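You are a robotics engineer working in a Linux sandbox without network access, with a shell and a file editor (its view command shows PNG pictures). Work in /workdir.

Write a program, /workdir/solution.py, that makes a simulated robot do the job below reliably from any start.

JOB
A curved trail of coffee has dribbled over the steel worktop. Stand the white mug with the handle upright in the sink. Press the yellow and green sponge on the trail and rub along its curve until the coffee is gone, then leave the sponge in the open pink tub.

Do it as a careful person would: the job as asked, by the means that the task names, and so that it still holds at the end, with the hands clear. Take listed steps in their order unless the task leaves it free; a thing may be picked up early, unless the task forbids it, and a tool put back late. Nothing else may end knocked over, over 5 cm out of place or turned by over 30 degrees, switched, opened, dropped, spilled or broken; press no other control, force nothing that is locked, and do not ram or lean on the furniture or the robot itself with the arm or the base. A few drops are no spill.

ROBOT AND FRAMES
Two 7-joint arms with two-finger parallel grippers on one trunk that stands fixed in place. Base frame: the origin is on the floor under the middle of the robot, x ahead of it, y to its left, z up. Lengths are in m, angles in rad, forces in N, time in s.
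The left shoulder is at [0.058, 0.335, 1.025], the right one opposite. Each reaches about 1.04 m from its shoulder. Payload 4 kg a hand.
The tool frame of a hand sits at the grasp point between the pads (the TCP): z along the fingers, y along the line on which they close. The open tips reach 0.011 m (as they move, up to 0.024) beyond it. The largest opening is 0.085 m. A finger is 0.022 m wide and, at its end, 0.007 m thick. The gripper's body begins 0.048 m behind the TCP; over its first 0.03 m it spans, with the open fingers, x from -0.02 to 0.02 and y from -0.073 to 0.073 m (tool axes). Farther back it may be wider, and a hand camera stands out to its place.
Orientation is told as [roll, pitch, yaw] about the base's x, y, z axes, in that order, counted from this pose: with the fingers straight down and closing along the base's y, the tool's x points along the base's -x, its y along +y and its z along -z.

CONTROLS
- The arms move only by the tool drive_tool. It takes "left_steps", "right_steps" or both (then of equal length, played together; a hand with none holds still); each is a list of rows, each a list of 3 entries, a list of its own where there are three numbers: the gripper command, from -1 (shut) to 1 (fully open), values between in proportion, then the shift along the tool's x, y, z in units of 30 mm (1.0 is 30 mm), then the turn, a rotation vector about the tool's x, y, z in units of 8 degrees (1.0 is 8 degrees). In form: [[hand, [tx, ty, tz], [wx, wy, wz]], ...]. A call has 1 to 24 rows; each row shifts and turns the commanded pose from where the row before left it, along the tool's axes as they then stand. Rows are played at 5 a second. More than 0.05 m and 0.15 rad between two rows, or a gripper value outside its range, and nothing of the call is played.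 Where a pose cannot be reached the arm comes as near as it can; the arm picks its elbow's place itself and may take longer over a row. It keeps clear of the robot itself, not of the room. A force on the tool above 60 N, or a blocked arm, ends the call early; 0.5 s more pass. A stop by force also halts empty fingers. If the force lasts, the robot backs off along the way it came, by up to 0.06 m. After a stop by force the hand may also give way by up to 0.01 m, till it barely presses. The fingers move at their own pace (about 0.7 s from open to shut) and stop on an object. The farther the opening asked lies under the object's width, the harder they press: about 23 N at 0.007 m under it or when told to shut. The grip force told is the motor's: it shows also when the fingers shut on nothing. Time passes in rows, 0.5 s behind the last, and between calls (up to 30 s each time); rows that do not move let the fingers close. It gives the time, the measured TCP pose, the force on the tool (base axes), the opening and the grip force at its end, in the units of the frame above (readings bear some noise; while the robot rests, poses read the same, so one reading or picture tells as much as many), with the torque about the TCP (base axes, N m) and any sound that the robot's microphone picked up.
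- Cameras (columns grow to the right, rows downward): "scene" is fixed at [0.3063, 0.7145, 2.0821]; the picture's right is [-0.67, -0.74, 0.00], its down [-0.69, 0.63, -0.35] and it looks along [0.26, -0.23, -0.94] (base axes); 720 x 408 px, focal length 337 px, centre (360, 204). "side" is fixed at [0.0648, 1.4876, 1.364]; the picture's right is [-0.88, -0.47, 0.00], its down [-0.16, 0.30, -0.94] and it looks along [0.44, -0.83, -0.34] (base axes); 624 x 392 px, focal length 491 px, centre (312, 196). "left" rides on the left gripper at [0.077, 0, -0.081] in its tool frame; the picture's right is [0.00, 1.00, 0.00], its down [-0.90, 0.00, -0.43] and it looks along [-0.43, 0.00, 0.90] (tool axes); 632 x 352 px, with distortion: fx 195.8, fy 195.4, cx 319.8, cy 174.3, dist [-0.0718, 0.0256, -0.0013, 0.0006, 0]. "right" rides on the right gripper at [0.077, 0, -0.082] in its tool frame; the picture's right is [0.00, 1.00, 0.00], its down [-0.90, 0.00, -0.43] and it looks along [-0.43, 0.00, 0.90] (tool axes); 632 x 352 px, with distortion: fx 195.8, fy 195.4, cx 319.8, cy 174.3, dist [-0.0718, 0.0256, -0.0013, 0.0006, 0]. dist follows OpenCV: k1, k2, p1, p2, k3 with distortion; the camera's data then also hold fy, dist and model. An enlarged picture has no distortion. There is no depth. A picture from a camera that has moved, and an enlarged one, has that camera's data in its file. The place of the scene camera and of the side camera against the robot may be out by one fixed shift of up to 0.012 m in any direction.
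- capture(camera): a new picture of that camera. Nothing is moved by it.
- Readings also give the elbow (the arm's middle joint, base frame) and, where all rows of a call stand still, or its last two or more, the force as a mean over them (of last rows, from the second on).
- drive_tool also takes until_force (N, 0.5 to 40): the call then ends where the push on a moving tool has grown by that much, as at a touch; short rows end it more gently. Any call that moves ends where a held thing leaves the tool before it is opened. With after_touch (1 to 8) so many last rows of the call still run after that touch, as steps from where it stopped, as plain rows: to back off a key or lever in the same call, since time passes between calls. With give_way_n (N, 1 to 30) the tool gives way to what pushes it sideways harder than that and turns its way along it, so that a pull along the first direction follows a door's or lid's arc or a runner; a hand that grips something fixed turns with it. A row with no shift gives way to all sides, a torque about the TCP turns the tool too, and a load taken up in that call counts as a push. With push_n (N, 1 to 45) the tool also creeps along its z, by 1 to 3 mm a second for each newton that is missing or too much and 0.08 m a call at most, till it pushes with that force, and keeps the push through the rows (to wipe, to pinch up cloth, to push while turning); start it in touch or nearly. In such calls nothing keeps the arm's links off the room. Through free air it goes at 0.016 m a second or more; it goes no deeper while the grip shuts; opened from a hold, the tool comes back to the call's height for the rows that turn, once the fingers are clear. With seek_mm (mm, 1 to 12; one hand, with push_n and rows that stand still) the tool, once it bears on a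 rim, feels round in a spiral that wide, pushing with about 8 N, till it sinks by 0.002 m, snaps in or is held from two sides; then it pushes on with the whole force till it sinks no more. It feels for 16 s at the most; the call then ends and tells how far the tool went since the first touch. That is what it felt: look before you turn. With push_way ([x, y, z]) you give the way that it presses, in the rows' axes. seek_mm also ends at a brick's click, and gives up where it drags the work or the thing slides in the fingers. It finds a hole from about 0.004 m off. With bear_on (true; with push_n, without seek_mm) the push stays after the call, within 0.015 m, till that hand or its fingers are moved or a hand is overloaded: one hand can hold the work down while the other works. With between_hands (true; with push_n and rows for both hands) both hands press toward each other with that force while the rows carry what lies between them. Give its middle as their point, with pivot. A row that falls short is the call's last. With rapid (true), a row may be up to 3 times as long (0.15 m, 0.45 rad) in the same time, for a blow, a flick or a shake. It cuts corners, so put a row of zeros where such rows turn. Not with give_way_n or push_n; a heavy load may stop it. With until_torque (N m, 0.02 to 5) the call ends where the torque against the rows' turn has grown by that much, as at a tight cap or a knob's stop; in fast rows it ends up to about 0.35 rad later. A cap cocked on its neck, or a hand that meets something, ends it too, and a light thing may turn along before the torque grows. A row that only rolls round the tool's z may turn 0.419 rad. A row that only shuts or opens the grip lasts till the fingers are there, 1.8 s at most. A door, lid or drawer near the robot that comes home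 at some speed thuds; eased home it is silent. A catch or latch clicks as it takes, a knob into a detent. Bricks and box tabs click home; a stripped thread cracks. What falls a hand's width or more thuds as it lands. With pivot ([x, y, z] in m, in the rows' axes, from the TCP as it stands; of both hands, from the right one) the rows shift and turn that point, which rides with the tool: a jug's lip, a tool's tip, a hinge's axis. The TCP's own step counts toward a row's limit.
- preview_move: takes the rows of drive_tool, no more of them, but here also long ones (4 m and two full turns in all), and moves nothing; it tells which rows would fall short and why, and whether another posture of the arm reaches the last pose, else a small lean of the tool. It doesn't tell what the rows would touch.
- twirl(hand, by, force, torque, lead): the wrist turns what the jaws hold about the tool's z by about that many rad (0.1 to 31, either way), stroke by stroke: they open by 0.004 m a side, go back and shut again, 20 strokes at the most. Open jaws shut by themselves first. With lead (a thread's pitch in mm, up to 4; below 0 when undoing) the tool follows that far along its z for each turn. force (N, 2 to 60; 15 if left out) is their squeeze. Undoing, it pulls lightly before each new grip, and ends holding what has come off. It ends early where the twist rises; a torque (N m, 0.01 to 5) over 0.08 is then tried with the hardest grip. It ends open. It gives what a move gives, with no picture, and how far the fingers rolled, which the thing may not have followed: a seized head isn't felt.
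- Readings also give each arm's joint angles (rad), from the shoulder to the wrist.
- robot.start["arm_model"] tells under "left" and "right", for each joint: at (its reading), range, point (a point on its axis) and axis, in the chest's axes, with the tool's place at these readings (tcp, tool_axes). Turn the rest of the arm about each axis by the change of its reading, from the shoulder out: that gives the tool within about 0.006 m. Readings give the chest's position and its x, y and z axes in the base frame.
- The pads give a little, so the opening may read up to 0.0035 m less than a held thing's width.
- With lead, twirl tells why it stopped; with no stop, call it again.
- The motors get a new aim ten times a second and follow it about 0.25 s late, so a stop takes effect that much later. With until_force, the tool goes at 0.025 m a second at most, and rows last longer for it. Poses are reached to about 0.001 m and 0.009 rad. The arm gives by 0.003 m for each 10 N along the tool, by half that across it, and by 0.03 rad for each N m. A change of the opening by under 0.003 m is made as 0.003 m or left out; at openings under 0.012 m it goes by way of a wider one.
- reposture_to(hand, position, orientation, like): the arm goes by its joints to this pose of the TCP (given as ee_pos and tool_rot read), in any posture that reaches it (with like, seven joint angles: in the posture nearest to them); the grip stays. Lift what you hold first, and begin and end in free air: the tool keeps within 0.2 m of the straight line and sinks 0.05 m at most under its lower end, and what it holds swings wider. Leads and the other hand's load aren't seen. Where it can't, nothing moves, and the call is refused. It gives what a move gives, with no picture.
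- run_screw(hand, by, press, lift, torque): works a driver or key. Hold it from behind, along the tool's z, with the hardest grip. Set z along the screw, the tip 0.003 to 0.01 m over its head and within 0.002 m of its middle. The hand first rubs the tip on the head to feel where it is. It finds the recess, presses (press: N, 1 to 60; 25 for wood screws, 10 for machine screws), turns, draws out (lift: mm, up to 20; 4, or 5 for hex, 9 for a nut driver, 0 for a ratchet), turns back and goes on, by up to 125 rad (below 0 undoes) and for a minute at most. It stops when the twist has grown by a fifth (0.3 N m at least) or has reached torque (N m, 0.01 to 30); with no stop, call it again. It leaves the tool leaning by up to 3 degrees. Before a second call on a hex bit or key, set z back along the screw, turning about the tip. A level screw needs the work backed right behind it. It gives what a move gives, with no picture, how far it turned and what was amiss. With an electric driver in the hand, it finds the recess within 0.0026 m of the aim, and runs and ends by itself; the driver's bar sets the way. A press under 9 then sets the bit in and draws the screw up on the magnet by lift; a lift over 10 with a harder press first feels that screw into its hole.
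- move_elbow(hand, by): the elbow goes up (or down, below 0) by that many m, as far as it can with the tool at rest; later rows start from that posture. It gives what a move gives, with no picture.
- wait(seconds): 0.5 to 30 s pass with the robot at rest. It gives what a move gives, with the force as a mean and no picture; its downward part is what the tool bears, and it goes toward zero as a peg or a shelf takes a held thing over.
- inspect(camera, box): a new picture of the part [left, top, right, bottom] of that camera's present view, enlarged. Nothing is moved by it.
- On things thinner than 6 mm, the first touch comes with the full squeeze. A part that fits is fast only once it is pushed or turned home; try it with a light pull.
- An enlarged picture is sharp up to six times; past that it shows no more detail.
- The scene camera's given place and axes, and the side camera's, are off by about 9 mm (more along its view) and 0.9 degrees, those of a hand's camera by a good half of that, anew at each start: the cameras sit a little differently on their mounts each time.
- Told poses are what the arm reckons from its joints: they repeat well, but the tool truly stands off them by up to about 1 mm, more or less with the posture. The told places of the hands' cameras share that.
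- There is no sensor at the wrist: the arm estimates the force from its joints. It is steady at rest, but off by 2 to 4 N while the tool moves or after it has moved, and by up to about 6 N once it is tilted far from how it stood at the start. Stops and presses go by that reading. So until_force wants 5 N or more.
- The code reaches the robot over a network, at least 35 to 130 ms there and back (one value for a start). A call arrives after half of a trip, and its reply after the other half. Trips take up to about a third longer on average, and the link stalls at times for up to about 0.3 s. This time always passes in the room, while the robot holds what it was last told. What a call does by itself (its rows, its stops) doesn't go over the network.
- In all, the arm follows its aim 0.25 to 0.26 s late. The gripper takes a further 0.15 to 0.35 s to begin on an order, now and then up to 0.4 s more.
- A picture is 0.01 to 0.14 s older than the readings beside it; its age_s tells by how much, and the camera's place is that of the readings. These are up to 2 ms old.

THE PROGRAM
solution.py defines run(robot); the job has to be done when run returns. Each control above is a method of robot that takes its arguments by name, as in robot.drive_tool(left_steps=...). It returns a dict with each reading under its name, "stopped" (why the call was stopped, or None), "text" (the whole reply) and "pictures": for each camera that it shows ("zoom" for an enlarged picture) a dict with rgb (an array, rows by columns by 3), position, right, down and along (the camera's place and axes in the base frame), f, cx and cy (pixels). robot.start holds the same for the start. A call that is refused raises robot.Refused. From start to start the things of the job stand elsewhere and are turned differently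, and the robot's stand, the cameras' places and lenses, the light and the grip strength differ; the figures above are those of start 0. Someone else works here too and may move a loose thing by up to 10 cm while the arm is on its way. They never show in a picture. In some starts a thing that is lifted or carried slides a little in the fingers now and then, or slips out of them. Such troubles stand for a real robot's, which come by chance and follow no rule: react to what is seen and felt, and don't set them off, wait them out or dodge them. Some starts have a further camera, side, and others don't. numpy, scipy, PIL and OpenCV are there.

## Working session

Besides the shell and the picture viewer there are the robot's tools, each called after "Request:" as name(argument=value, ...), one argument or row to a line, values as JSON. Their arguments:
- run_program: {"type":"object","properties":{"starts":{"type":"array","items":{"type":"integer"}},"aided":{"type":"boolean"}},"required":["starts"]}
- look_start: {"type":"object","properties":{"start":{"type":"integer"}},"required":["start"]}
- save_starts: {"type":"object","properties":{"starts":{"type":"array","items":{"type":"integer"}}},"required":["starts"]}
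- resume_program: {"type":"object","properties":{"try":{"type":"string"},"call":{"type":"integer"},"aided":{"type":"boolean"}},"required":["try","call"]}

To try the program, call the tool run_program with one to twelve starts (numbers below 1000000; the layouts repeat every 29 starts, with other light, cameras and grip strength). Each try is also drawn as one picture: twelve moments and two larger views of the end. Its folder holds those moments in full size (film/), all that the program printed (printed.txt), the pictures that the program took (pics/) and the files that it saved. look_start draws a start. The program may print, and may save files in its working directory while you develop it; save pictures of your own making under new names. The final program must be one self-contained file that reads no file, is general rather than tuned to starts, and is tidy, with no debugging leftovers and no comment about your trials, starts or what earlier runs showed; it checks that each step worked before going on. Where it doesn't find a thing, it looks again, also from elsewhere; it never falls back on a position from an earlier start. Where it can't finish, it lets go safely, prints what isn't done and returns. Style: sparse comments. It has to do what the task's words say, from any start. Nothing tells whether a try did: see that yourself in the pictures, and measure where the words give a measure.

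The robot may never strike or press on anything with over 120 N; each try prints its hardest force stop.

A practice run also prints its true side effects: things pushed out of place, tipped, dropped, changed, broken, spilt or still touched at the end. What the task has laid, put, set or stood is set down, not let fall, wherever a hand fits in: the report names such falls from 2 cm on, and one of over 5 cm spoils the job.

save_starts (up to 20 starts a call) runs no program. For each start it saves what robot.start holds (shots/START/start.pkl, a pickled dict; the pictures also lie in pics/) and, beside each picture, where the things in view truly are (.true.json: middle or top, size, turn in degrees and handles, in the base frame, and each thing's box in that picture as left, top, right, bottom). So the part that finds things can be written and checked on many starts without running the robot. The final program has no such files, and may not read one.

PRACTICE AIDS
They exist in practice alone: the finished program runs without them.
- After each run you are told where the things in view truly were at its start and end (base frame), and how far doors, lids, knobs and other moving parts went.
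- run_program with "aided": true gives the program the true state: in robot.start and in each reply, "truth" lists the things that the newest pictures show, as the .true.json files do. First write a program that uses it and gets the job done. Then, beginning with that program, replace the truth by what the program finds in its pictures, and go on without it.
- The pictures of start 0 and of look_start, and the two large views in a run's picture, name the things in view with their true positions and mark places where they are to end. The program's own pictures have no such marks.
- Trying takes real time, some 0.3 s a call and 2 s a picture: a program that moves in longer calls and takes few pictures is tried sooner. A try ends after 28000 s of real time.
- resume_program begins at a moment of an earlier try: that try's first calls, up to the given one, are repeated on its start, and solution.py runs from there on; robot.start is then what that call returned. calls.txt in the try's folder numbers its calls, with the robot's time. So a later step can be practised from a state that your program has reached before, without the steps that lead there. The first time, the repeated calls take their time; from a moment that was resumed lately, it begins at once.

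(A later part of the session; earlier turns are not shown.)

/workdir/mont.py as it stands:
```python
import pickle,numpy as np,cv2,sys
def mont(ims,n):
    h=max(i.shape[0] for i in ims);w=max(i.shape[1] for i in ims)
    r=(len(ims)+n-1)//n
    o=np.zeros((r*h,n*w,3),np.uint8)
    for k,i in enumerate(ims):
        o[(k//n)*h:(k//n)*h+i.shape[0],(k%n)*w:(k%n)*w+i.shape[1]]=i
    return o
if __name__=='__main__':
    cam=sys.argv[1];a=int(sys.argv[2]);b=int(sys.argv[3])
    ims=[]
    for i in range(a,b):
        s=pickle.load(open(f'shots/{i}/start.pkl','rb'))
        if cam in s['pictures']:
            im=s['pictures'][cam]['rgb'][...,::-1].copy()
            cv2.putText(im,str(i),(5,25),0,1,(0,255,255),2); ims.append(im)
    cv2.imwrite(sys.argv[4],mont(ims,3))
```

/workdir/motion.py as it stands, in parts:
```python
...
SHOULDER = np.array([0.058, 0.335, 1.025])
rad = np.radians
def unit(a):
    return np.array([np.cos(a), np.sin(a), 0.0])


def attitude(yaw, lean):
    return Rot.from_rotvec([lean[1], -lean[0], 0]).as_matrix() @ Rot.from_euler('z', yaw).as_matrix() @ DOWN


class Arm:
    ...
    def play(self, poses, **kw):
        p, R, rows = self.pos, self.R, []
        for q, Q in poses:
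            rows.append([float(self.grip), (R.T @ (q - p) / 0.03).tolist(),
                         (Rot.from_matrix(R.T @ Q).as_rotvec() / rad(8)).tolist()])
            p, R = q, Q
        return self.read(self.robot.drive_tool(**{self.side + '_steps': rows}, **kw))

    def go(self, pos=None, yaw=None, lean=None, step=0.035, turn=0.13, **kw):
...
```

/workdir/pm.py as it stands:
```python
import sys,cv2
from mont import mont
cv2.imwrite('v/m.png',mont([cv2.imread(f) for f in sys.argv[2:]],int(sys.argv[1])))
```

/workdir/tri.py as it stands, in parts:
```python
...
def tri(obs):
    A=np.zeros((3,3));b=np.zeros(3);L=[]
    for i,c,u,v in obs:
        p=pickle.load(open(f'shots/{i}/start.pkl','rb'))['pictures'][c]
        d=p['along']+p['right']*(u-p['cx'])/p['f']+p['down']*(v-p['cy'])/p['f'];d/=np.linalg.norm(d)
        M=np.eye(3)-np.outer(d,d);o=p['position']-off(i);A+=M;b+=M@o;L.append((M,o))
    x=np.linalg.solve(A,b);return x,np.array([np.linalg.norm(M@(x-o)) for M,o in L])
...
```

View /workdir/v/m.png

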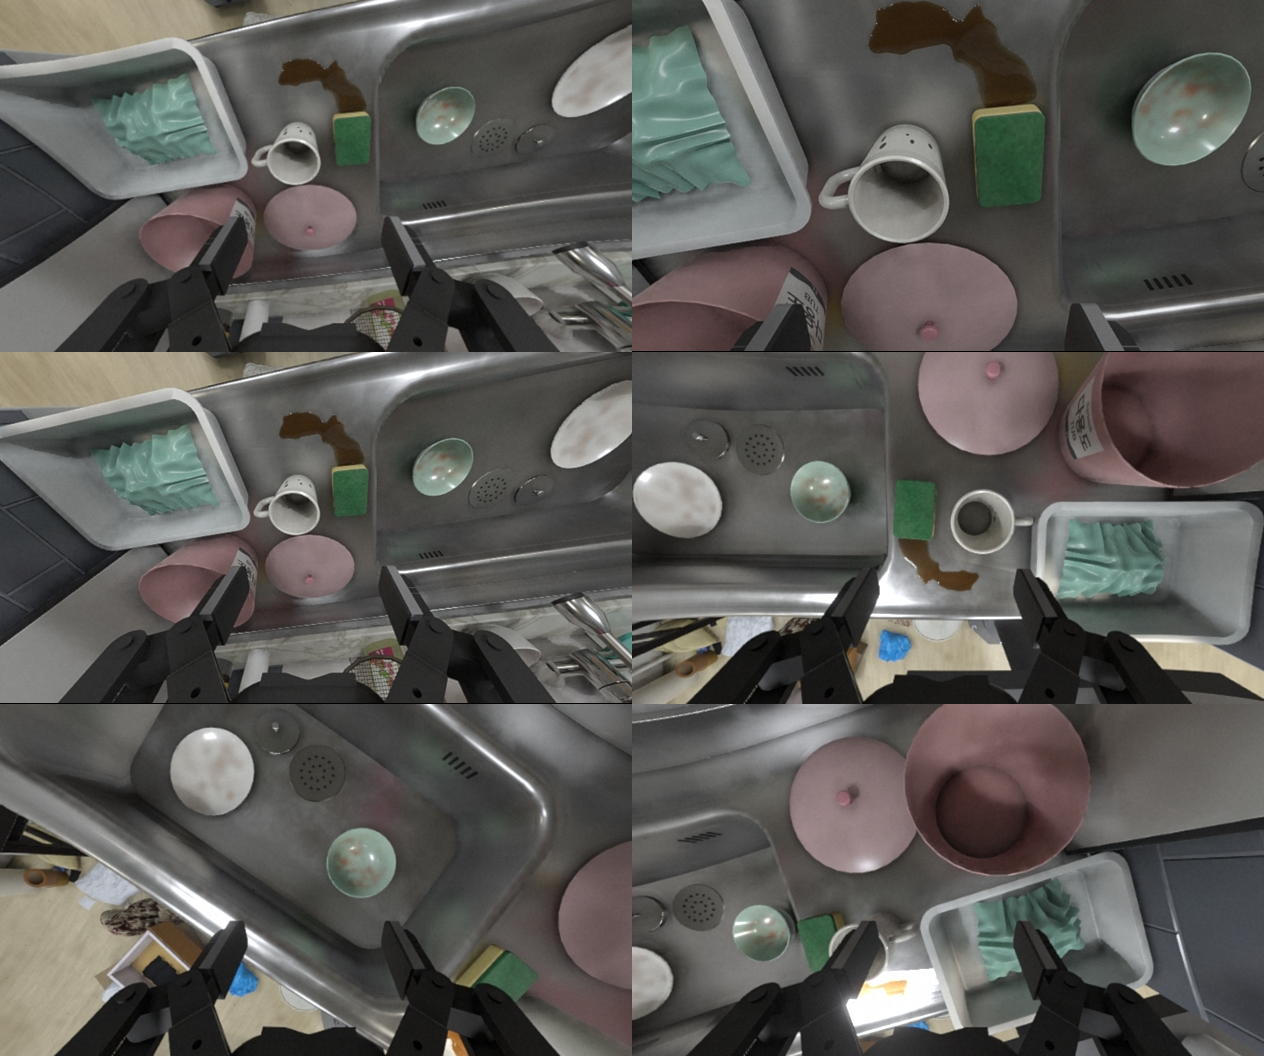

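```bash
cd /workdir; cat > dev.py <<'E'
import json,cv2,numpy as np,glob,pickle
from mont import mont
np.set_printoptions(precision=4,suppress=True,linewidth=160)
def load(f):
    p={k:(np.array(v) if isinstance(v,list) else v) for k,v in json.load(open(f[:-4]+'.json')).items()}
    p['rgb']=cv2.imread(f)[...,::-1].copy(); return p
def proj(p,P):
    d=P-p['position'];z=np.maximum(d@p['along'],1e-3);x=d@p['right']/z;y=d@p['down']/z
    if 'dist' in p:
        k1,k2,p1,p2,k3=p['dist'];r=x*x+y*y;s=1+k1*r+k2*r*r
        x,y=x*s+2*p1*x*y+p2*(r+2*x*x),y*s+p1*(r+2*y*y)+2*p2*x*y
    return p['cx']+p['f']*x,p['cy']+p.get('fy',p['f'])*y
def rect(p,z,x0,x1,y0,y1,res=0.001,grid=True):
    X,Y=np.meshgrid(np.arange(x1,x0,-res),np.arange(y1,y0,-res),indexing='ij')
    u,v=proj(p,np.dstack([X,Y,X*0+z]))
    im=cv2.remap(p['rgb'],u.astype('f4'),v.astype('f4'),cv2.INTER_LINEAR)[...,::-1].copy()
    if grid:
        for x in np.arange(np.ceil(x0*20)/20,x1,0.05):
            r=int(round((x1-x)/res));im[min(r,len(im)-1),::4]=(0,255,255);cv2.putText(im,'%.2f'%x,(0,r),0,.35,(0,255,255))
        for y in np.arange(np.ceil(y0*20)/20,y1,0.05):
            c=int(round((y1-y)/res));im[::4,min(c,im.shape[1]-1)]=(0,255,255);cv2.putText(im,'%.2f'%y,(c,10),0,.35,(0,255,255))
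    return im
E
python - <<'E'
from dev import *
d='runs/003_start0/pics/'
ims=[rect(load(d+'010_left.png'),.86,.42,1.0,.4,1.25),rect(load(d+'010_left.png'),.685,.42,1.0,.4,1.25),rect(load(d+'003_left.png'),.86,.42,1.0,-.15,.7),rect(load(d+'013_left.png'),.986,.42,1.0,-.15,.7)]
cv2.imwrite('v/m.png',mont(ims,2))
E
```

```text
(no output)
```

View /workdir/v/m.png

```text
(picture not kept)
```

```bash
cd /workdir; cat > explore.py <<'E'
def st(a,tag):
    r=a.last
    print(tag,r['time'],np.round(a.pos,4),round(np.degrees(a.yaw),1),np.round(np.degrees(a.lean),1),'w',a.width,r[a.side+'_grip_force'],'F',a.force,r['stopped'], [l for l in r['text'].split('\n') if not l.startswith(('left','right','chest','time'))])
def truth(r,T):
    t=r['truth']
    t=t['things'] if isinstance(t,dict) else t
    for x in t: T[x['name']]=x
def hold(L,w,n=4):
    L.grip=w/0.085*2-1
    L.play([(L.pos,L.R)]*n)
def run(robot):
    T={};truth(robot.start,T)
    L=Arm(robot,'left');Rr=Arm(robot,'right')
    if Rr.pos[0]>0.36 and Rr.pos[1]>-0.1: Rr.go([0.33,Rr.pos[1],Rr.pos[2]])
    L.go([0.56,0.33,1.15],rad(-10),[rad(0),0]); st(L,'a')
    truth(robot.capture(camera='left'),T)
    m=T['mug'];c=np.array(m['centre']);h=rad(m['yaw'])
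    best=max([(min(abs((a-h+np.pi)%(2*np.pi)-np.pi),rad(60))-0.2*abs(a-rad(80)),a) for a in rad(np.arange(20,150,5))])[1]
    phi=best-np.pi/2
    g=c+0.037*unit(best);g[2]=0.945
    tilt=rad(15)
    L.grip=0.1
    L.go(g+[0,0,0.1],phi-np.pi,tilt*unit(phi)); st(L,'pre')
    robot.capture(camera='left')
    L.go(g,until_force=10); st(L,'down')
    robot.capture(camera='left')
    hold(L,0); st(L,'shut')
    robot.capture(camera='left')
    L.go(L.pos+[0,0,0.06]); st(L,'up')
    r=robot.capture(camera='left');truth(r,T);print(T['mug'])
    s=np.array(T['sink']['top']);phi=rad(35)
    p=s+[-0.09,-0.04,0]
    L.go([p[0],p[1]-0.12,L.pos[2]],phi-np.pi,tilt*unit(phi)); st(L,'over')
    r=robot.capture(camera='left');truth(r,T);print(T['mug'])
    L.go([p[0],p[1],0.90]); st(L,'in')
    L.go([p[0],p[1],0.80]); st(L,'in')
    L.go([p[0],p[1],0.75],until_force=6); st(L,'set')
    r=robot.capture(camera='left');truth(r,T);print(T['mug'])
    hold(L,0.04); st(L,'open')
    L.go(L.pos+[0,0,0.06]); st(L,'up')
    r=robot.capture(camera='left');truth(r,T);print(T['mug'])
    L.go([p[0],p[1]-0.12,1.0]); st(L,'over')
    L.grip=1
    L.go([0.56,0.33,1.12],rad(-10),[rad(0),0]); st(L,'a')
    truth(robot.capture(camera='left'),T)
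    sp=T['sponge'];c=np.array(sp['corners']);l=max([c[k]-c[k-1] for k in range(2)],key=np.linalg.norm)
    a=np.arctan2(l[1],l[0])%np.pi-2*np.pi
    if a<rad(-275): a+=np.pi
    g=np.array(sp['centre']);g[2]=0.892
    L.go(g+[0,0,0.08],a,[0,0]); st(L,'pre')
    robot.capture(camera='left')
    L.go(g,until_force=10); st(L,'down')
    hold(L,0.05); st(L,'shut')
    robot.capture(camera='left')
    L.go(L.pos+[0,0,0.05]); st(L,'up')
    r=robot.capture(camera='left');truth(r,T);print(T['sponge'])
    o=s-[0.715,0.85,0.685]
    path=np.array([[0.605,0.39,0],[0.575,0.385,0],[0.545,0.37,0],[0.525,0.345,0],[0.52,0.31,0],[0.52,0.28,0]])+o
    L.go(path[0]+[0,0,0.92]); st(L,'above')
    for k in range(3):
        L.go(path[0]+[0,0,0.87],until_force=6); st(L,'touch')
        R=L.R;z=L.pos[2]
        L.play([(q+[0,0,z],R) for q in list(path)+list(path[::-1])],push_n=8); st(L,'wipe')
        L.go(L.pos+[0,0,0.03]);y=L.yaw
        L.go([0.50+o[0],0.33+o[1],1.05]); st(L,'look')
        r=robot.capture(camera='left');truth(r,T);print(T['sponge'])
        robot.capture(camera='scene')
        L.go(path[0]+[0,0,0.92])
    t=np.array(T['washing tub']['centre']);phi=rad(-20)
    L.go([0.6,0.3,1.05],phi-np.pi,rad(22)*unit(phi));st(L,'pre')
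    L.go([t[0]-0.06,t[1]+0.02,1.06]);st(L,'over')
    robot.capture(camera='left')
    L.go([t[0],t[1],0.93]);st(L,'in')
    L.go([t[0],t[1],0.87],until_force=6);st(L,'set')
    r=robot.capture(camera='left');truth(r,T);print(T['sponge'])
    hold(L,0.075)
    L.go([t[0]-0.06,t[1]+0.02,1.06]);st(L,'over')
    robot.capture(camera='left')
    L.go([0.5,0.3,1.12])
E
cat motion.py explore.py > solution.py
```

```text
(no output)
```

Request:
run_program(
  starts=[0],
  aided=true,
)

```text
start 0: the program ran to its end; ended at 94 s after 63 calls; force stops 0; side effects: none; picture: runs/004_start0/film.png
truly, at the start (base frame, m): mug middle [0.631, 0.269, 0.91], turned -91.0 degrees; sink top [0.715, 0.85, 0.685], turned -90.0 degrees; sponge middle [0.646, 0.389, 0.876]; washing tub middle [0.78, 0.055, 0.923], turned -90.0 degrees; food waste bag middle [0.556, 0.038, 0.891], its own corners [[0.481, 0.133, 0.864], [0.486, -0.055, 0.864], [0.63, -0.04, 0.864], [0.631, 0.117, 0.864]], 63% lying open; draining tray middle [0.55, 0.047, 0.897], turned -90.0 degrees; chopping board middle [0.825, -0.091, 1.09], turned 180.0 degrees
truly, at the end (base frame, m): mug middle [0.656, 0.773, 0.735], turned -38.0 degrees; sink top [0.715, 0.85, 0.685], turned -90.0 degrees; sponge middle [0.789, 0.052, 0.88]; washing tub middle [0.779, 0.055, 0.923], turned -90.0 degrees; sieve middle [0.827, 0.375, 1.182], turned -90.0 degrees; draining tray middle [0.55, 0.046, 0.897], turned -90.0 degrees; food waste bag middle [0.556, 0.037, 0.891], its own corners [[0.481, 0.133, 0.864], [0.486, -0.056, 0.864], [0.63, -0.041, 0.864], [0.631, 0.116, 0.864]], 63% lying open; tub lid middle [0.86, 0.265, 0.882], turned -90.0 degrees
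truly, parts that move: tap spout turns from -35 (shut) to 25 (open) degrees: 0 at the start, 0 to 0 on the way, 0 at the end; right sink door turns from 0 (shut) to 95 (open) degrees: 0 at the start, 0 to 0 on the way, 0 at the end; left sink door turns from 0 (shut) to 95 (open) degrees: 0 at the start, 0 to 0 on the way, 0 at the end
0.295, 1.017]], 'top_z': 1.047}
touch 60.6 [0.6055 0.3903 0.8934] -185.3 [-0.1  0.2] w 0.052 5.7 F [-0.5 -0.4  1. ] stopped in row 2 (left hand): the force on the tool changed by as much as was asked; the commanded pose now lies on the row's line, as far along as the tool got ["stopped in row 2 (left hand): the force on the tool changed by as much as was asked; the commanded pose now lies on the row's line, as far along as the tool got"]
wipe 63.6 [0.6031 0.3898 0.8871] -185.3 [-0.3  0. ] w 0.0524 6.4 F [-1.5 -0.9  6. ] None []
look 66.3 [0.4991 0.3295 1.0507] -185.3 [-0.1  0.2] w 0.0515 4.2 F [0.4 0.  0.2] None []
{'name': 'sponge', 'centre': [0.5, 0.33, 1.03], 'corners': [[0.546, 0.357, 1.018], [0.458, 0.365, 1.019], [0.453, 0.303, 1.017], [0.542, 0.296, 1.042]], 'top_z': 1.048}
touch 70.7 [0.6055 0.3901 0.8919] -185.3 [-0.1  0.1] w 0.052 5.4 F [ 0.7 -0.5  1.7] stopped in row 2 (left hand): the force on the tool changed by as much as was asked; the commanded pose now lies on the row's line, as far along as the tool got ["stopped in row 2 (left hand): the force on the tool changed by as much as was asked; the commanded pose now lies on the row's line, as far along as the tool got"]
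wipe 73.6 [0.6036 0.3893 0.8861] -185.3 [-0.3  0. ] w 0.0524 6.1 F [-3.5 -0.8  6.8] None []
look 76.2 [0.4994 0.3304 1.0503] -185.2 [0.  0.2] w 0.0515 3.7 F [ 0.2 -0.9 -1.1] None []
{'name': 'sponge', 'centre': [0.5, 0.331, 1.031], 'corners': [[0.546, 0.358, 1.018], [0.459, 0.365, 1.02], [0.453, 0.304, 1.019], [0.542, 0.297, 1.043]], 'top_z': 1.048}
pre 79.7 [0.6002 0.3009 1.0503] -200.1 [20.6 -7.7] w 0.0515 5.0 F [ 0.6 -2.   0.8] None []
over 82.7 [0.7208 0.0756 1.0615] -200.0 [20.6 -7.7] w 0.0515 4.6 F [ 1.2 -1.8 -0.7] None []
in 85.1 [0.7798 0.055  0.9289] -200.1 [20.6 -7.7] w 0.0515 3.6 F [-0.1 -0.4  0.1] None []
set 87.7 [0.7813 0.0545 0.8938] -200.1 [20.9 -7.9] w 0.052 5.1 F [ 1.  -0.8  3.9] stopped in row 2 (left hand): the force on the tool changed by as much as was asked; the commanded pose now lies on the row's line, as far along as the tool got ["stopped in row 2 (left hand): the force on the tool changed by as much as was asked; the commanded pose now lies on the row's line, as far along as the tool got"]
{'name': 'sponge', 'centre': [0.788, 0.052, 0.882], 'corners': [[0.841, 0.066, 0.876], [0.757, 0.096, 0.891], [0.737, 0.038, 0.891], [0.821, 0.008, 0.875]], 'top_z': 0.904}
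over 91.3 [0.7208 0.0745 1.0597] -200.1 [20.8 -7.6] w 0.0747 0.0 F [-0.2 -2.6 -0.2] None []
```

```bash
cd /workdir; cut -c1-190 runs/004_start0/printed.txt | head -32; python pm.py 3 $(ls runs/004_start0/pics/*_left.png | grep -v 000_)
```

```text
a 3.7 [0.5598 0.3297 1.1486] -10.1 [0.  0.2] w 0.0851 0.0 F [-0.1 -1.3 -2.3] None []
pre 9.9 [0.6364 0.306  1.0454] -189.9 [14.6 -2.4] w 0.0471 0.0 F [ 0.  -0.5 -0.6] None []
down 14.6 [0.6378 0.3044 0.9444] -189.8 [14.6 -2.4] w 0.0471 0.1 F [ 0.4 -0.6  0.3] None []
shut 16.9 [0.6376 0.3044 0.9467] -189.9 [14.9 -2.9] w 0.008 22.9 F [-1.5 -0.7  4.2] None []
up 18.0 [0.6383 0.3043 1.0059] -190.0 [14.9 -2.2] w 0.008 23.5 F [ 0.8 -0.7 -4.5] None []
{'name': 'mug', 'centre': [0.636, 0.254, 0.969], 'size': [0.119, 0.08, 0.1], 'yaw': -82.0, 'tilt': 4, 'foot_top_z': [0.914, 1.024], 'handles': [[0.644, 0.202, 0.972]]}
over 21.2 [0.6242 0.6902 1.0036] -145.0 [12.   8.6] w 0.008 22.6 F [-1.2 -0.7 -4.6] None []
{'name': 'mug', 'centre': [0.658, 0.652, 0.968], 'size': [0.119, 0.08, 0.1], 'yaw': -37.0, 'tilt': 4, 'foot_top_z': [0.912, 1.023], 'handles': [[0.7, 0.621, 0.971]]}
in 22.9 [0.6256 0.8105 0.9003] -144.9 [12.4  8.4] w 0.008 22.3 F [ 1.  -1.4 -1.7] None []
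in 24.1 [0.6251 0.81   0.8014] -144.9 [12.6  8.5] w 0.008 22.5 F [ 0.9  0.3 -0.5] None []
set 26.4 [0.6244 0.8093 0.7709] -145.1 [12.8  8.2] w 0.008 23.6 F [-0.3 -1.5 -2.3] stopped in row 2 (left hand): the force on the tool changed by as much as was asked; the commanded pose now
{'name': 'mug', 'centre': [0.659, 0.771, 0.736], 'size': [0.119, 0.08, 0.1], 'yaw': -37.0, 'tilt': 4, 'foot_top_z': [0.681, 0.79], 'handles': [[0.701, 0.74, 0.739]]}
open 28.4 [0.6245 0.8093 0.7709] -145.1 [12.4  8.5] w 0.0407 0.2 F [ 0.4 -0.9 -1.1] None []
up 29.4 [0.6245 0.8087 0.8311] -145.1 [12.4  8.5] w 0.0407 0.1 F [-0.5 -1.  -0.9] None []
{'name': 'mug', 'centre': [0.656, 0.773, 0.735], 'size': [0.119, 0.08, 0.1], 'yaw': -38.0, 'tilt': 0, 'foot_top_z': [0.685, 0.785], 'handles': [[0.697, 0.741, 0.742]]}
over 31.3 [0.6258 0.6914 0.9998] -145.0 [12.2  8.4] w 0.0407 0.1 F [-0.6 -0.6 -0.7] None []
a 35.7 [0.561  0.3297 1.1205] -9.8 [ 0.2 -0. ] w 0.0851 0.0 F [ 0.3  0.4 -0.9] None []
pre 41.1 [0.6456 0.3886 0.971 ] -185.5 [-0.1 -0.1] w 0.0851 0.1 F [-0.1 -0.7 -1.1] None []
down 44.9 [0.6455 0.3901 0.8922] -185.4 [-0.1 -0.1] w 0.0851 0.0 F [ 1.5 -0.7 -0.1] None []
shut 46.7 [0.6458 0.39   0.8944] -185.3 [ 0.1 -0.1] w 0.052 5.3 F [ 0.5 -1.   3.7] None []
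up 47.8 [0.6455 0.3893 0.9428] -185.3 [ 0.1 -0.1] w 0.0515 3.7 F [-0.5 -0.8 -0.5] None []
{'name': 'sponge', 'centre': [0.646, 0.39, 0.922], 'corners': [[0.693, 0.416, 0.909], [0.605, 0.424, 0.909], [0.6, 0.363, 0.909], [0.687, 0.355, 0.909]], 'top_z': 0.939}
above 48.8 [0.6048 0.3904 0.9201] -185.4 [ 0.2 -0. ] w 0.0515 4.0 F [ 1.9 -0.9 -0.7] None []
touch 51.0 [0.6061 0.39   0.8936] -185.3 [ 0.1 -0.1] w 0.052 4.8 F [ 0.6 -0.3  2.9] stopped in row 2 (left hand): the force on the tool changed by as much as was asked; the commanded pose no
wipe 54.0 [0.6031 0.3896 0.8875] -185.4 [-0.1 -0.2] w 0.0524 5.8 F [-3.2 -0.9  8.4] None []
look 56.5 [0.5    0.3294 1.0507] -185.3 [ 0.2 -0. ] w 0.0515 4.3 F [ 0.8  1.5 -1.7] None []
{'name': 'sponge', 'centre': [0.501, 0.33, 1.03], 'corners': [[0.547, 0.356, 1.017], [0.46, 0.364, 1.018], [0.454, 0.303, 1.017], [0.542, 0.295, 1.017]], 'top_z': 1.047}
touch 60.6 [0.6055 0.3903 0.8934] -185.3 [-0.1  0.2] w 0.052 5.7 F [-0.5 -0.4  1. ] stopped in row 2 (left hand): the force on the tool changed by as much as was asked; the commanded pose no
wipe 63.6 [0.6031 0.3898 0.8871] -185.3 [-0.3  0. ] w 0.0524 6.4 F [-1.5 -0.9  6. ] None []
look 66.3 [0.4991 0.3295 1.0507] -185.3 [-0.1  0.2] w 0.0515 4.2 F [0.4 0.  0.2] None []
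{'name': 'sponge', 'centre': [0.5, 0.33, 1.03], 'corners': [[0.546, 0.357, 1.018], [0.458, 0.365, 1.019], [0.453, 0.303, 1.017], [0.542, 0.296, 1.042]], 'top_z': 1.048}
touch 70.7 [0.6055 0.3901 0.8919] -185.3 [-0.1  0.1] w 0.052 5.4 F [ 0.7 -0.5  1.7] stopped in row 2 (left hand): the force on the tool changed by as much as was asked; the commanded pose no
```

View /workdir/v/m.png

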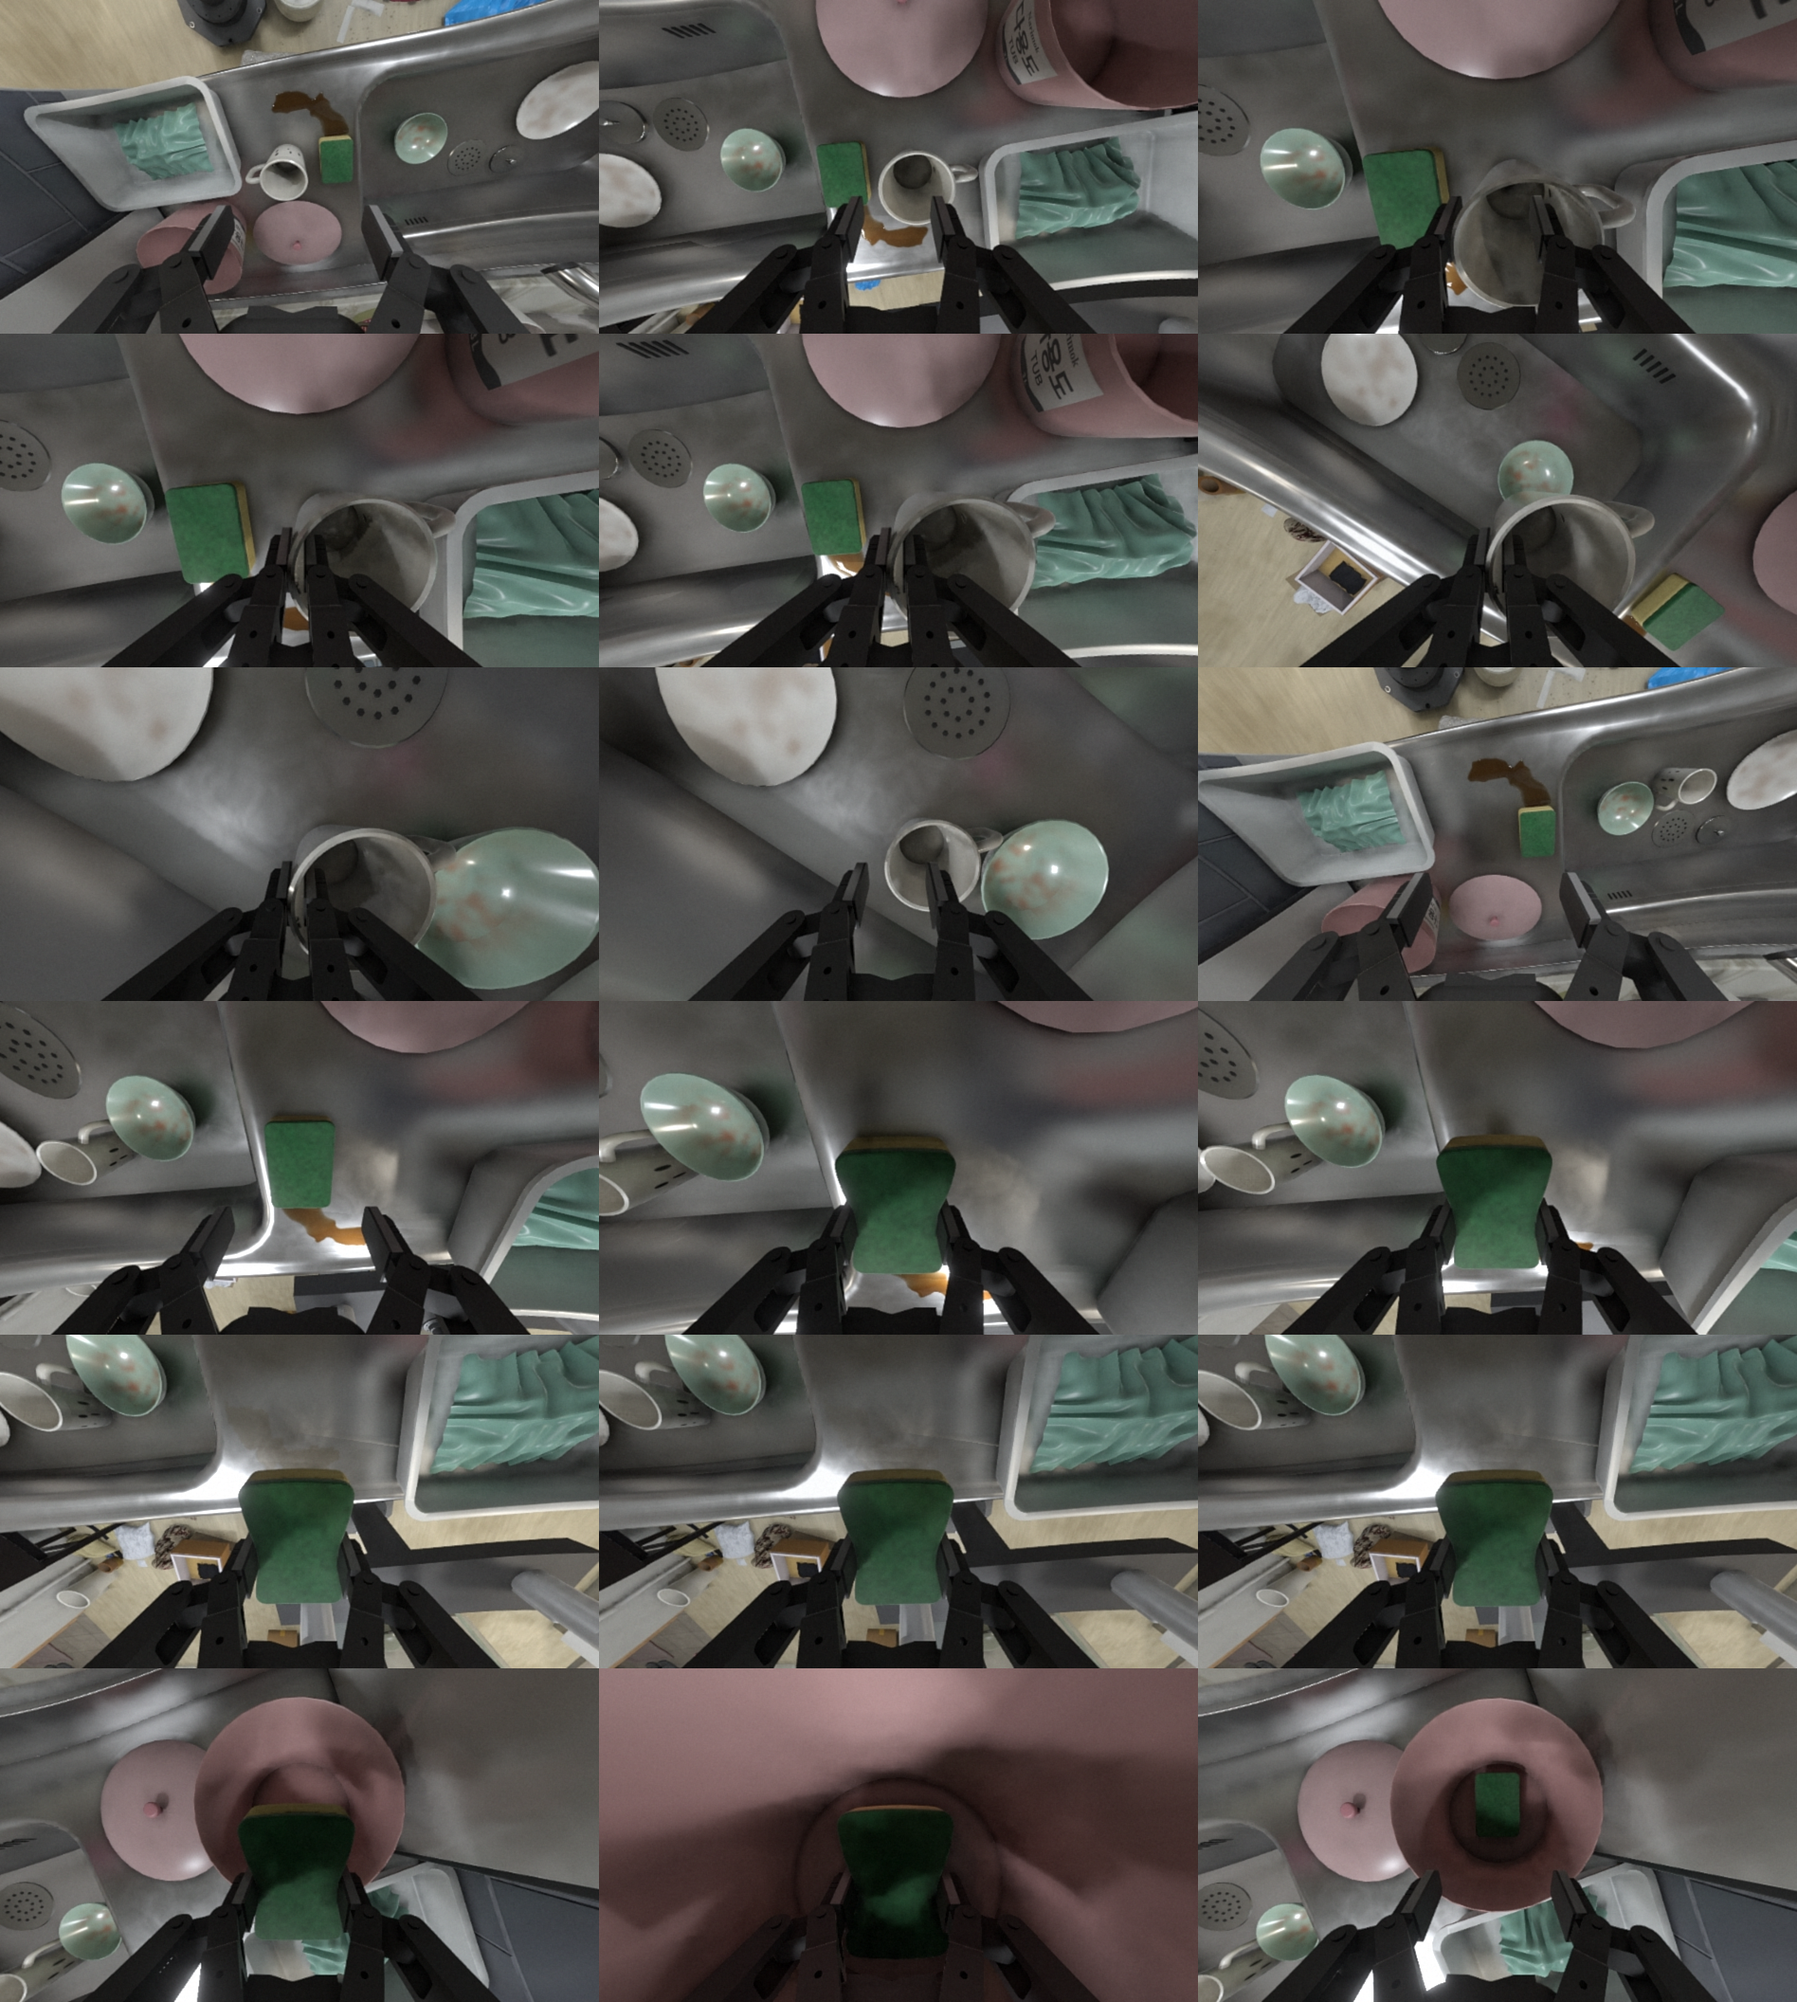

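```bash
cd /workdir; python - <<'E'
from dev import *
ims=[]
for i in range(29):
    s=pickle.load(open(f'shots/{i}/start.pkl','rb'));p=s['pictures']['left']
    T={t['name']:t for t in json.load(open(f'shots/{i}/pics/000_scene.true.json'))['things']}
    o=np.array(T['sink']['top'])-[0.715,0.85,0.685]
    im=rect(p,.86,.46+o[0],.70+o[0],.2+o[1],.46+o[1],grid=False)
    st=im[100:200,120:200].reshape(-1,3)[:,::-1].astype(float)
    m=np.median(im.reshape(-1,3)[:,::-1],0)
    print(i,m,np.round(np.log(m/m[1]),2)[[0,2]],p['f'],p['rgb'].shape[:2],end=' | ' if i%2==0 else '\n')
    ims.append(cv2.resize(im,None,fx=.75,fy=.75))
cv2.imwrite('v/m.png',mont(ims,8))
E
```

```text
0 [69. 70. 63.] [-0.01 -0.11] 195.8 (352, 632) | 1 [71. 68. 63.] [ 0.04 -0.08] 195.8 (352, 632)
2 [66. 68. 65.] [-0.03 -0.05] 195.8 (352, 632) | 3 [81. 84. 79.] [-0.04 -0.06] 195.8 (352, 632)
4 [69. 73. 66.] [-0.06 -0.1 ] 195.8 (352, 632) | 5 [80. 77. 71.] [ 0.04 -0.08] 195.8 (352, 632)
6 [82. 76. 67.] [ 0.08 -0.13] 195.8 (352, 632) | 7 [66. 64. 61.] [ 0.03 -0.05] 195.8 (352, 632)
8 [81. 79. 72.] [ 0.03 -0.09] 195.8 (352, 632) | 9 [104.  93.  81.] [ 0.11 -0.14] 195.8 (352, 632)
10 [82. 81. 72.] [ 0.01 -0.12] 195.8 (352, 632) | 11 [72. 76. 71.] [-0.05 -0.07] 195.8 (352, 632)
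12 [74. 76. 74.] [-0.03 -0.03] 195.8 (352, 632) | 13 [83. 81. 72.] [ 0.02 -0.12] 195.8 (352, 632)
14 [81. 81. 74.] [ 0.   -0.09] 195.8 (352, 632) | 15 [87. 79. 70.] [ 0.1  -0.12] 195.8 (352, 632)
16 [68. 72. 69.] [-0.06 -0.04] 195.8 (352, 632) | 17 [69. 66. 62.] [ 0.04 -0.06] 195.8 (352, 632)
18 [85. 83. 78.] [ 0.02 -0.06] 195.8 (352, 632) | 19 [76. 73. 66.] [ 0.04 -0.1 ] 195.8 (352, 632)
20 [96. 95. 87.] [ 0.01 -0.09] 195.8 (352, 632) | 21 [78. 78. 75.] [ 0.   -0.04] 195.8 (352, 632)
22 [86. 87. 84.] [-0.01 -0.04] 195.8 (352, 632) | 23 [76. 75. 72.] [ 0.01 -0.04] 195.8 (352, 632)
24 [86. 91. 90.] [-0.06 -0.01] 195.8 (352, 632) | 25 [63. 61. 57.] [ 0.03 -0.07] 195.8 (352, 632)
26 [67. 65. 65.] [0.03 0.  ] 195.8 (352, 632) | 27 [89. 88. 86.] [ 0.01 -0.02] 195.8 (352, 632)
28 [78. 77. 72.] [ 0.01 -0.07] 195.8 (352, 632) | 
```

View /workdir/v/m.png

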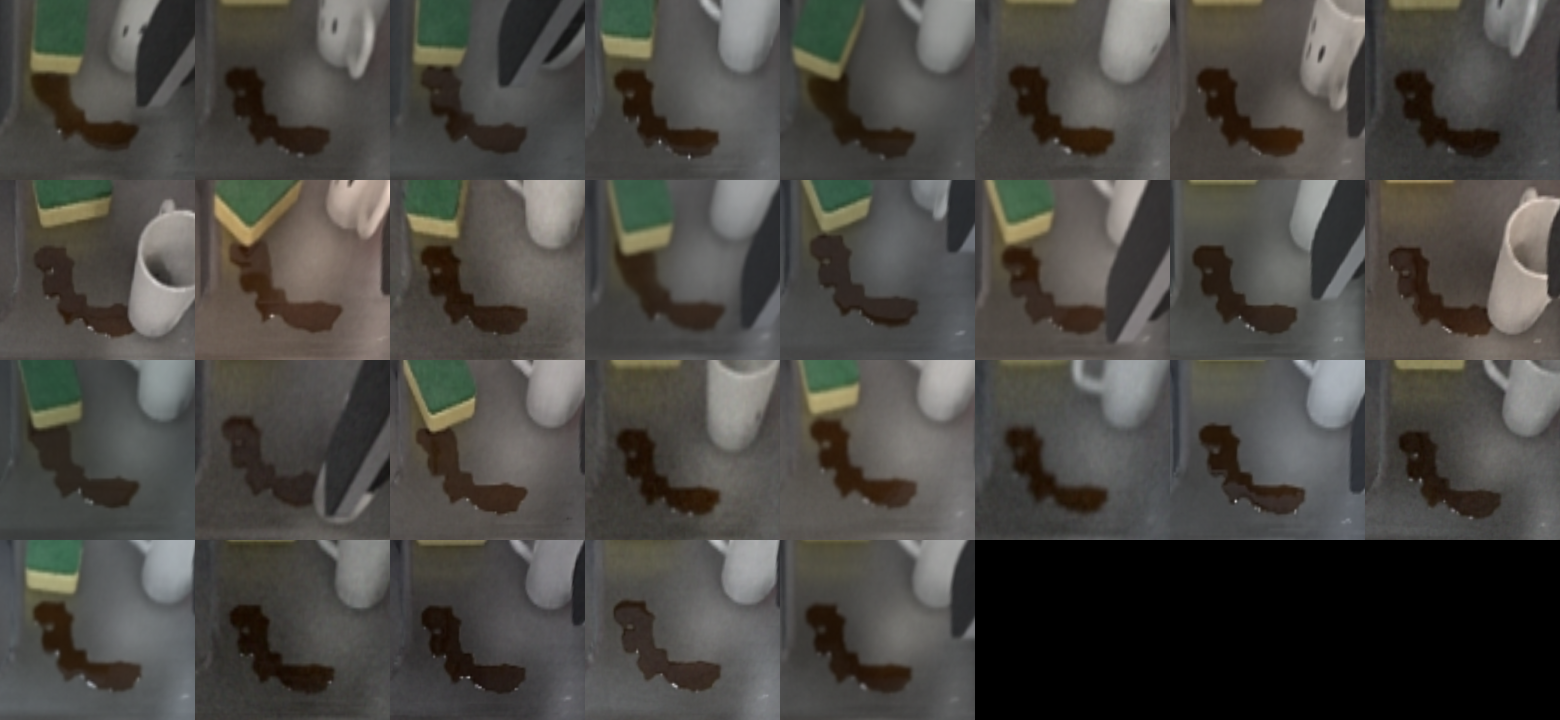

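```bash
cd /workdir; cat > explore.py <<'E'
import json
LOG=open('log.txt','w');TR=[]
def P(*a): print(*a,file=LOG,flush=True)
def st(a,tag):
    r=a.last
    P(tag,r['time'],np.round(a.pos,4),round(np.degrees(a.yaw),1),np.round(np.degrees(a.lean),1),'w',a.width,r[a.side+'_grip_force'],'F',a.force,(r['stopped'] or '')[:90], [l for l in r['text'].split('\n') if not l.startswith(('left','right','chest','time','stopped'))])
    if r['stopped'] and 'as much as was asked' not in r['stopped']: print(tag,r['time'],r['stopped'])
def truth(r,T):
    t=r['truth']
    t=t['things'] if isinstance(t,dict) else t
    for x in t:
        n=x['name']
        if n in T and 'centre' in x and n not in('mug','sponge') and np.linalg.norm(np.array(x['centre'])-T[n]['centre'])>0.01: print('moved',n,r['time'],T[n]['centre'],x['centre'])
        T[n]=x
def hold(L,w,n=4):
    L.grip=w/0.085*2-1
    L.play([(L.pos,L.R)]*n)
def lean_for(p,d):
    for t in rad(np.arange(0,30,1.)):
        z=attitude(0,t*unit(d))[:,2]
        if np.linalg.norm(p-0.3095*z-SHOULDER)<0.718: break
    return t
def az(p): return np.arctan2(p[1]-SHOULDER[1],p[0]-SHOULDER[0])
def run(robot):
    T={};truth(robot.start,T)
    L=Arm(robot,'left');Rr=Arm(robot,'right')
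    def cap(tag):
        r=robot.capture(camera='left');truth(r,T)
        TR.append({'tag':tag,'T':dict(T),'pos':L.pos.tolist(),'R':L.R.tolist(),'w':L.width});json.dump(TR,open('truth.json','w'))
        P('   ',tag,'mug',T['mug']['centre'],T['mug']['yaw'],T['mug']['tilt'],'sponge',T['sponge']['centre'],T['sponge']['top_z'])
    if Rr.pos[0]>0.33 and Rr.pos[1]>-0.1: Rr.go([0.31,Rr.pos[1],Rr.pos[2]])
    L.go([0.58,0.42,1.14],rad(-10),[rad(5),0]); st(L,'a');cap('s1')
    L.go([0.58,0.25,1.14],rad(-25)); st(L,'a');cap('s2')
    L.go([0.58,0.62,1.08],rad(-150),rad(20)*unit(rad(30)));st(L,'k');cap('k1')
    L.go([0.60,0.76,1.03],rad(-145),rad(22)*unit(rad(35)));st(L,'k');cap('k2')
    s=np.array(T['sink']['top']);spot=s+[-0.075,-0.02,0.085]
    p=spot+0.037*unit(rad(125));tilt=lean_for(p+[0,0,0.08],az(p))
    for k in range(3):
        m=T['mug'];h=rad(m['yaw']);c=np.array(m['centre'])-0.0195*unit(h)
        best=max([(min(abs((a-h+np.pi)%(2*np.pi)-np.pi),rad(60))-0.2*abs(a-rad(100)),a) for a in rad(np.arange(20,161,5))])[1]
        phi=best-np.pi/2
        g=c+0.037*unit(best);g[2]=0.945
        L.grip=0.1
        L.go(g+[0,0,0.1]-0.03*unit(phi),phi-np.pi,tilt*unit(phi)); st(L,'pre');cap('mpre')
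        if np.linalg.norm(np.array(T['mug']['centre'])-m['centre'])<0.005: break
        print('mug moved',L.last['time'],m['centre'],m['yaw'],T['mug']['centre'],T['mug']['yaw'])
    L.go(g+[0,0,0.04]); cap('mpre2')
    L.go(g,until_force=10); st(L,'down')
    hold(L,0); st(L,'shut');cap('mshut')
    L.go(L.pos+[0,0,0.05]); st(L,'up');cap('mup')
    phi=az(p)
    L.go([p[0],p[1]-0.18,L.pos[2]],phi-np.pi,tilt*unit(phi)); st(L,'over');cap('mover')
    L.go([p[0],p[1],0.87]); st(L,'in')
    L.go([p[0],p[1],0.81]); st(L,'in')
    L.go([p[0],p[1],0.75],until_force=6); st(L,'set');cap('mset')
    hold(L,0.04); st(L,'open')
    L.go(L.pos+[0,0,0.07]); st(L,'up')
    L.go([p[0]-0.02,p[1]-0.1,0.95]);cap('mdone')
    L.go([p[0]-0.02,p[1]-0.2,1.05]); st(L,'over')
    L.grip=1
    L.go([0.58,0.40,1.12],rad(-15),[rad(5),0]); st(L,'a');cap('s3')
    for k in range(3):
        sp=T['sponge'];c=np.array(sp['corners']);l=max([c[k]-c[k-1] for k in range(2)],key=np.linalg.norm)
        a=-((-np.arctan2(l[1],l[0])-rad(15))%np.pi)-rad(15)
        g=np.array(sp['centre']);g[2]=0.890
        t=lean_for(g+[0,0,0.02],az(g));ln=t*unit(az(g));back=-attitude(0,ln)[:,2]
        L.go(g+0.08*back-0.02*unit(az(g)),a,ln); st(L,'pre');cap('spre')
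        if np.linalg.norm(np.array(T['sponge']['centre'])-sp['centre'])<0.005: break
        print('sponge moved',L.last['time'],sp['centre'],T['sponge']['centre'])
    L.go(g+0.035*back)
    L.go(g,until_force=10); st(L,'down')
    hold(L,0.042); st(L,'shut')
    L.go(L.pos+0.05*back); st(L,'up');cap('sup')
    o=s-[0.715,0.85,0.685]
    look=np.array([0.61,0.30,1.10])+o
    L.go(look,rad(-35),[0,0]);st(L,'look');cap('t0')
    path=np.array([[0.605,0.39,0],[0.575,0.385,0],[0.545,0.37,0],[0.525,0.345,0],[0.52,0.31,0],[0.52,0.28,0]])+o
    for k in range(2):
        L.go(path[0]+[0,0,0.91]); st(L,'above')
        L.go(path[0]+[0,0,0.87],until_force=6); st(L,'touch')
        R=L.R;z=L.pos[2]
        L.play([(q+[0,0,z],R) for q in (list(path)+list(path[::-1]))*(k+1)],push_n=8); st(L,'wipe')
        L.go(L.pos+[0,0,0.03])
        L.go(look,rad(-35),[0,0]); st(L,'look');cap('t%d'%(k+1))
    t=np.array(T['washing tub']['centre']);phi=az(t);tl=lean_for(np.r_[t[:2],0.92],phi)
    L.go([0.62,0.25,1.08],phi-np.pi,tl*unit(phi));st(L,'pre');cap('b0')
    t=np.array(T['washing tub']['centre'])
    hov=np.r_[t[:2],1.06]-0.07*unit(phi)
    L.go(hov);st(L,'over');cap('b1')
    t=np.array(T['washing tub']['centre'])
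    L.go([t[0],t[1],0.92]);st(L,'in')
    L.go([t[0],t[1],0.87],until_force=6);st(L,'set')
    hold(L,0.07)
    L.go(hov);st(L,'over');cap('b2')
    L.go([0.5,0.3,1.12])
E
cat motion.py explore.py > solution.py
```

```text
(no output)
```

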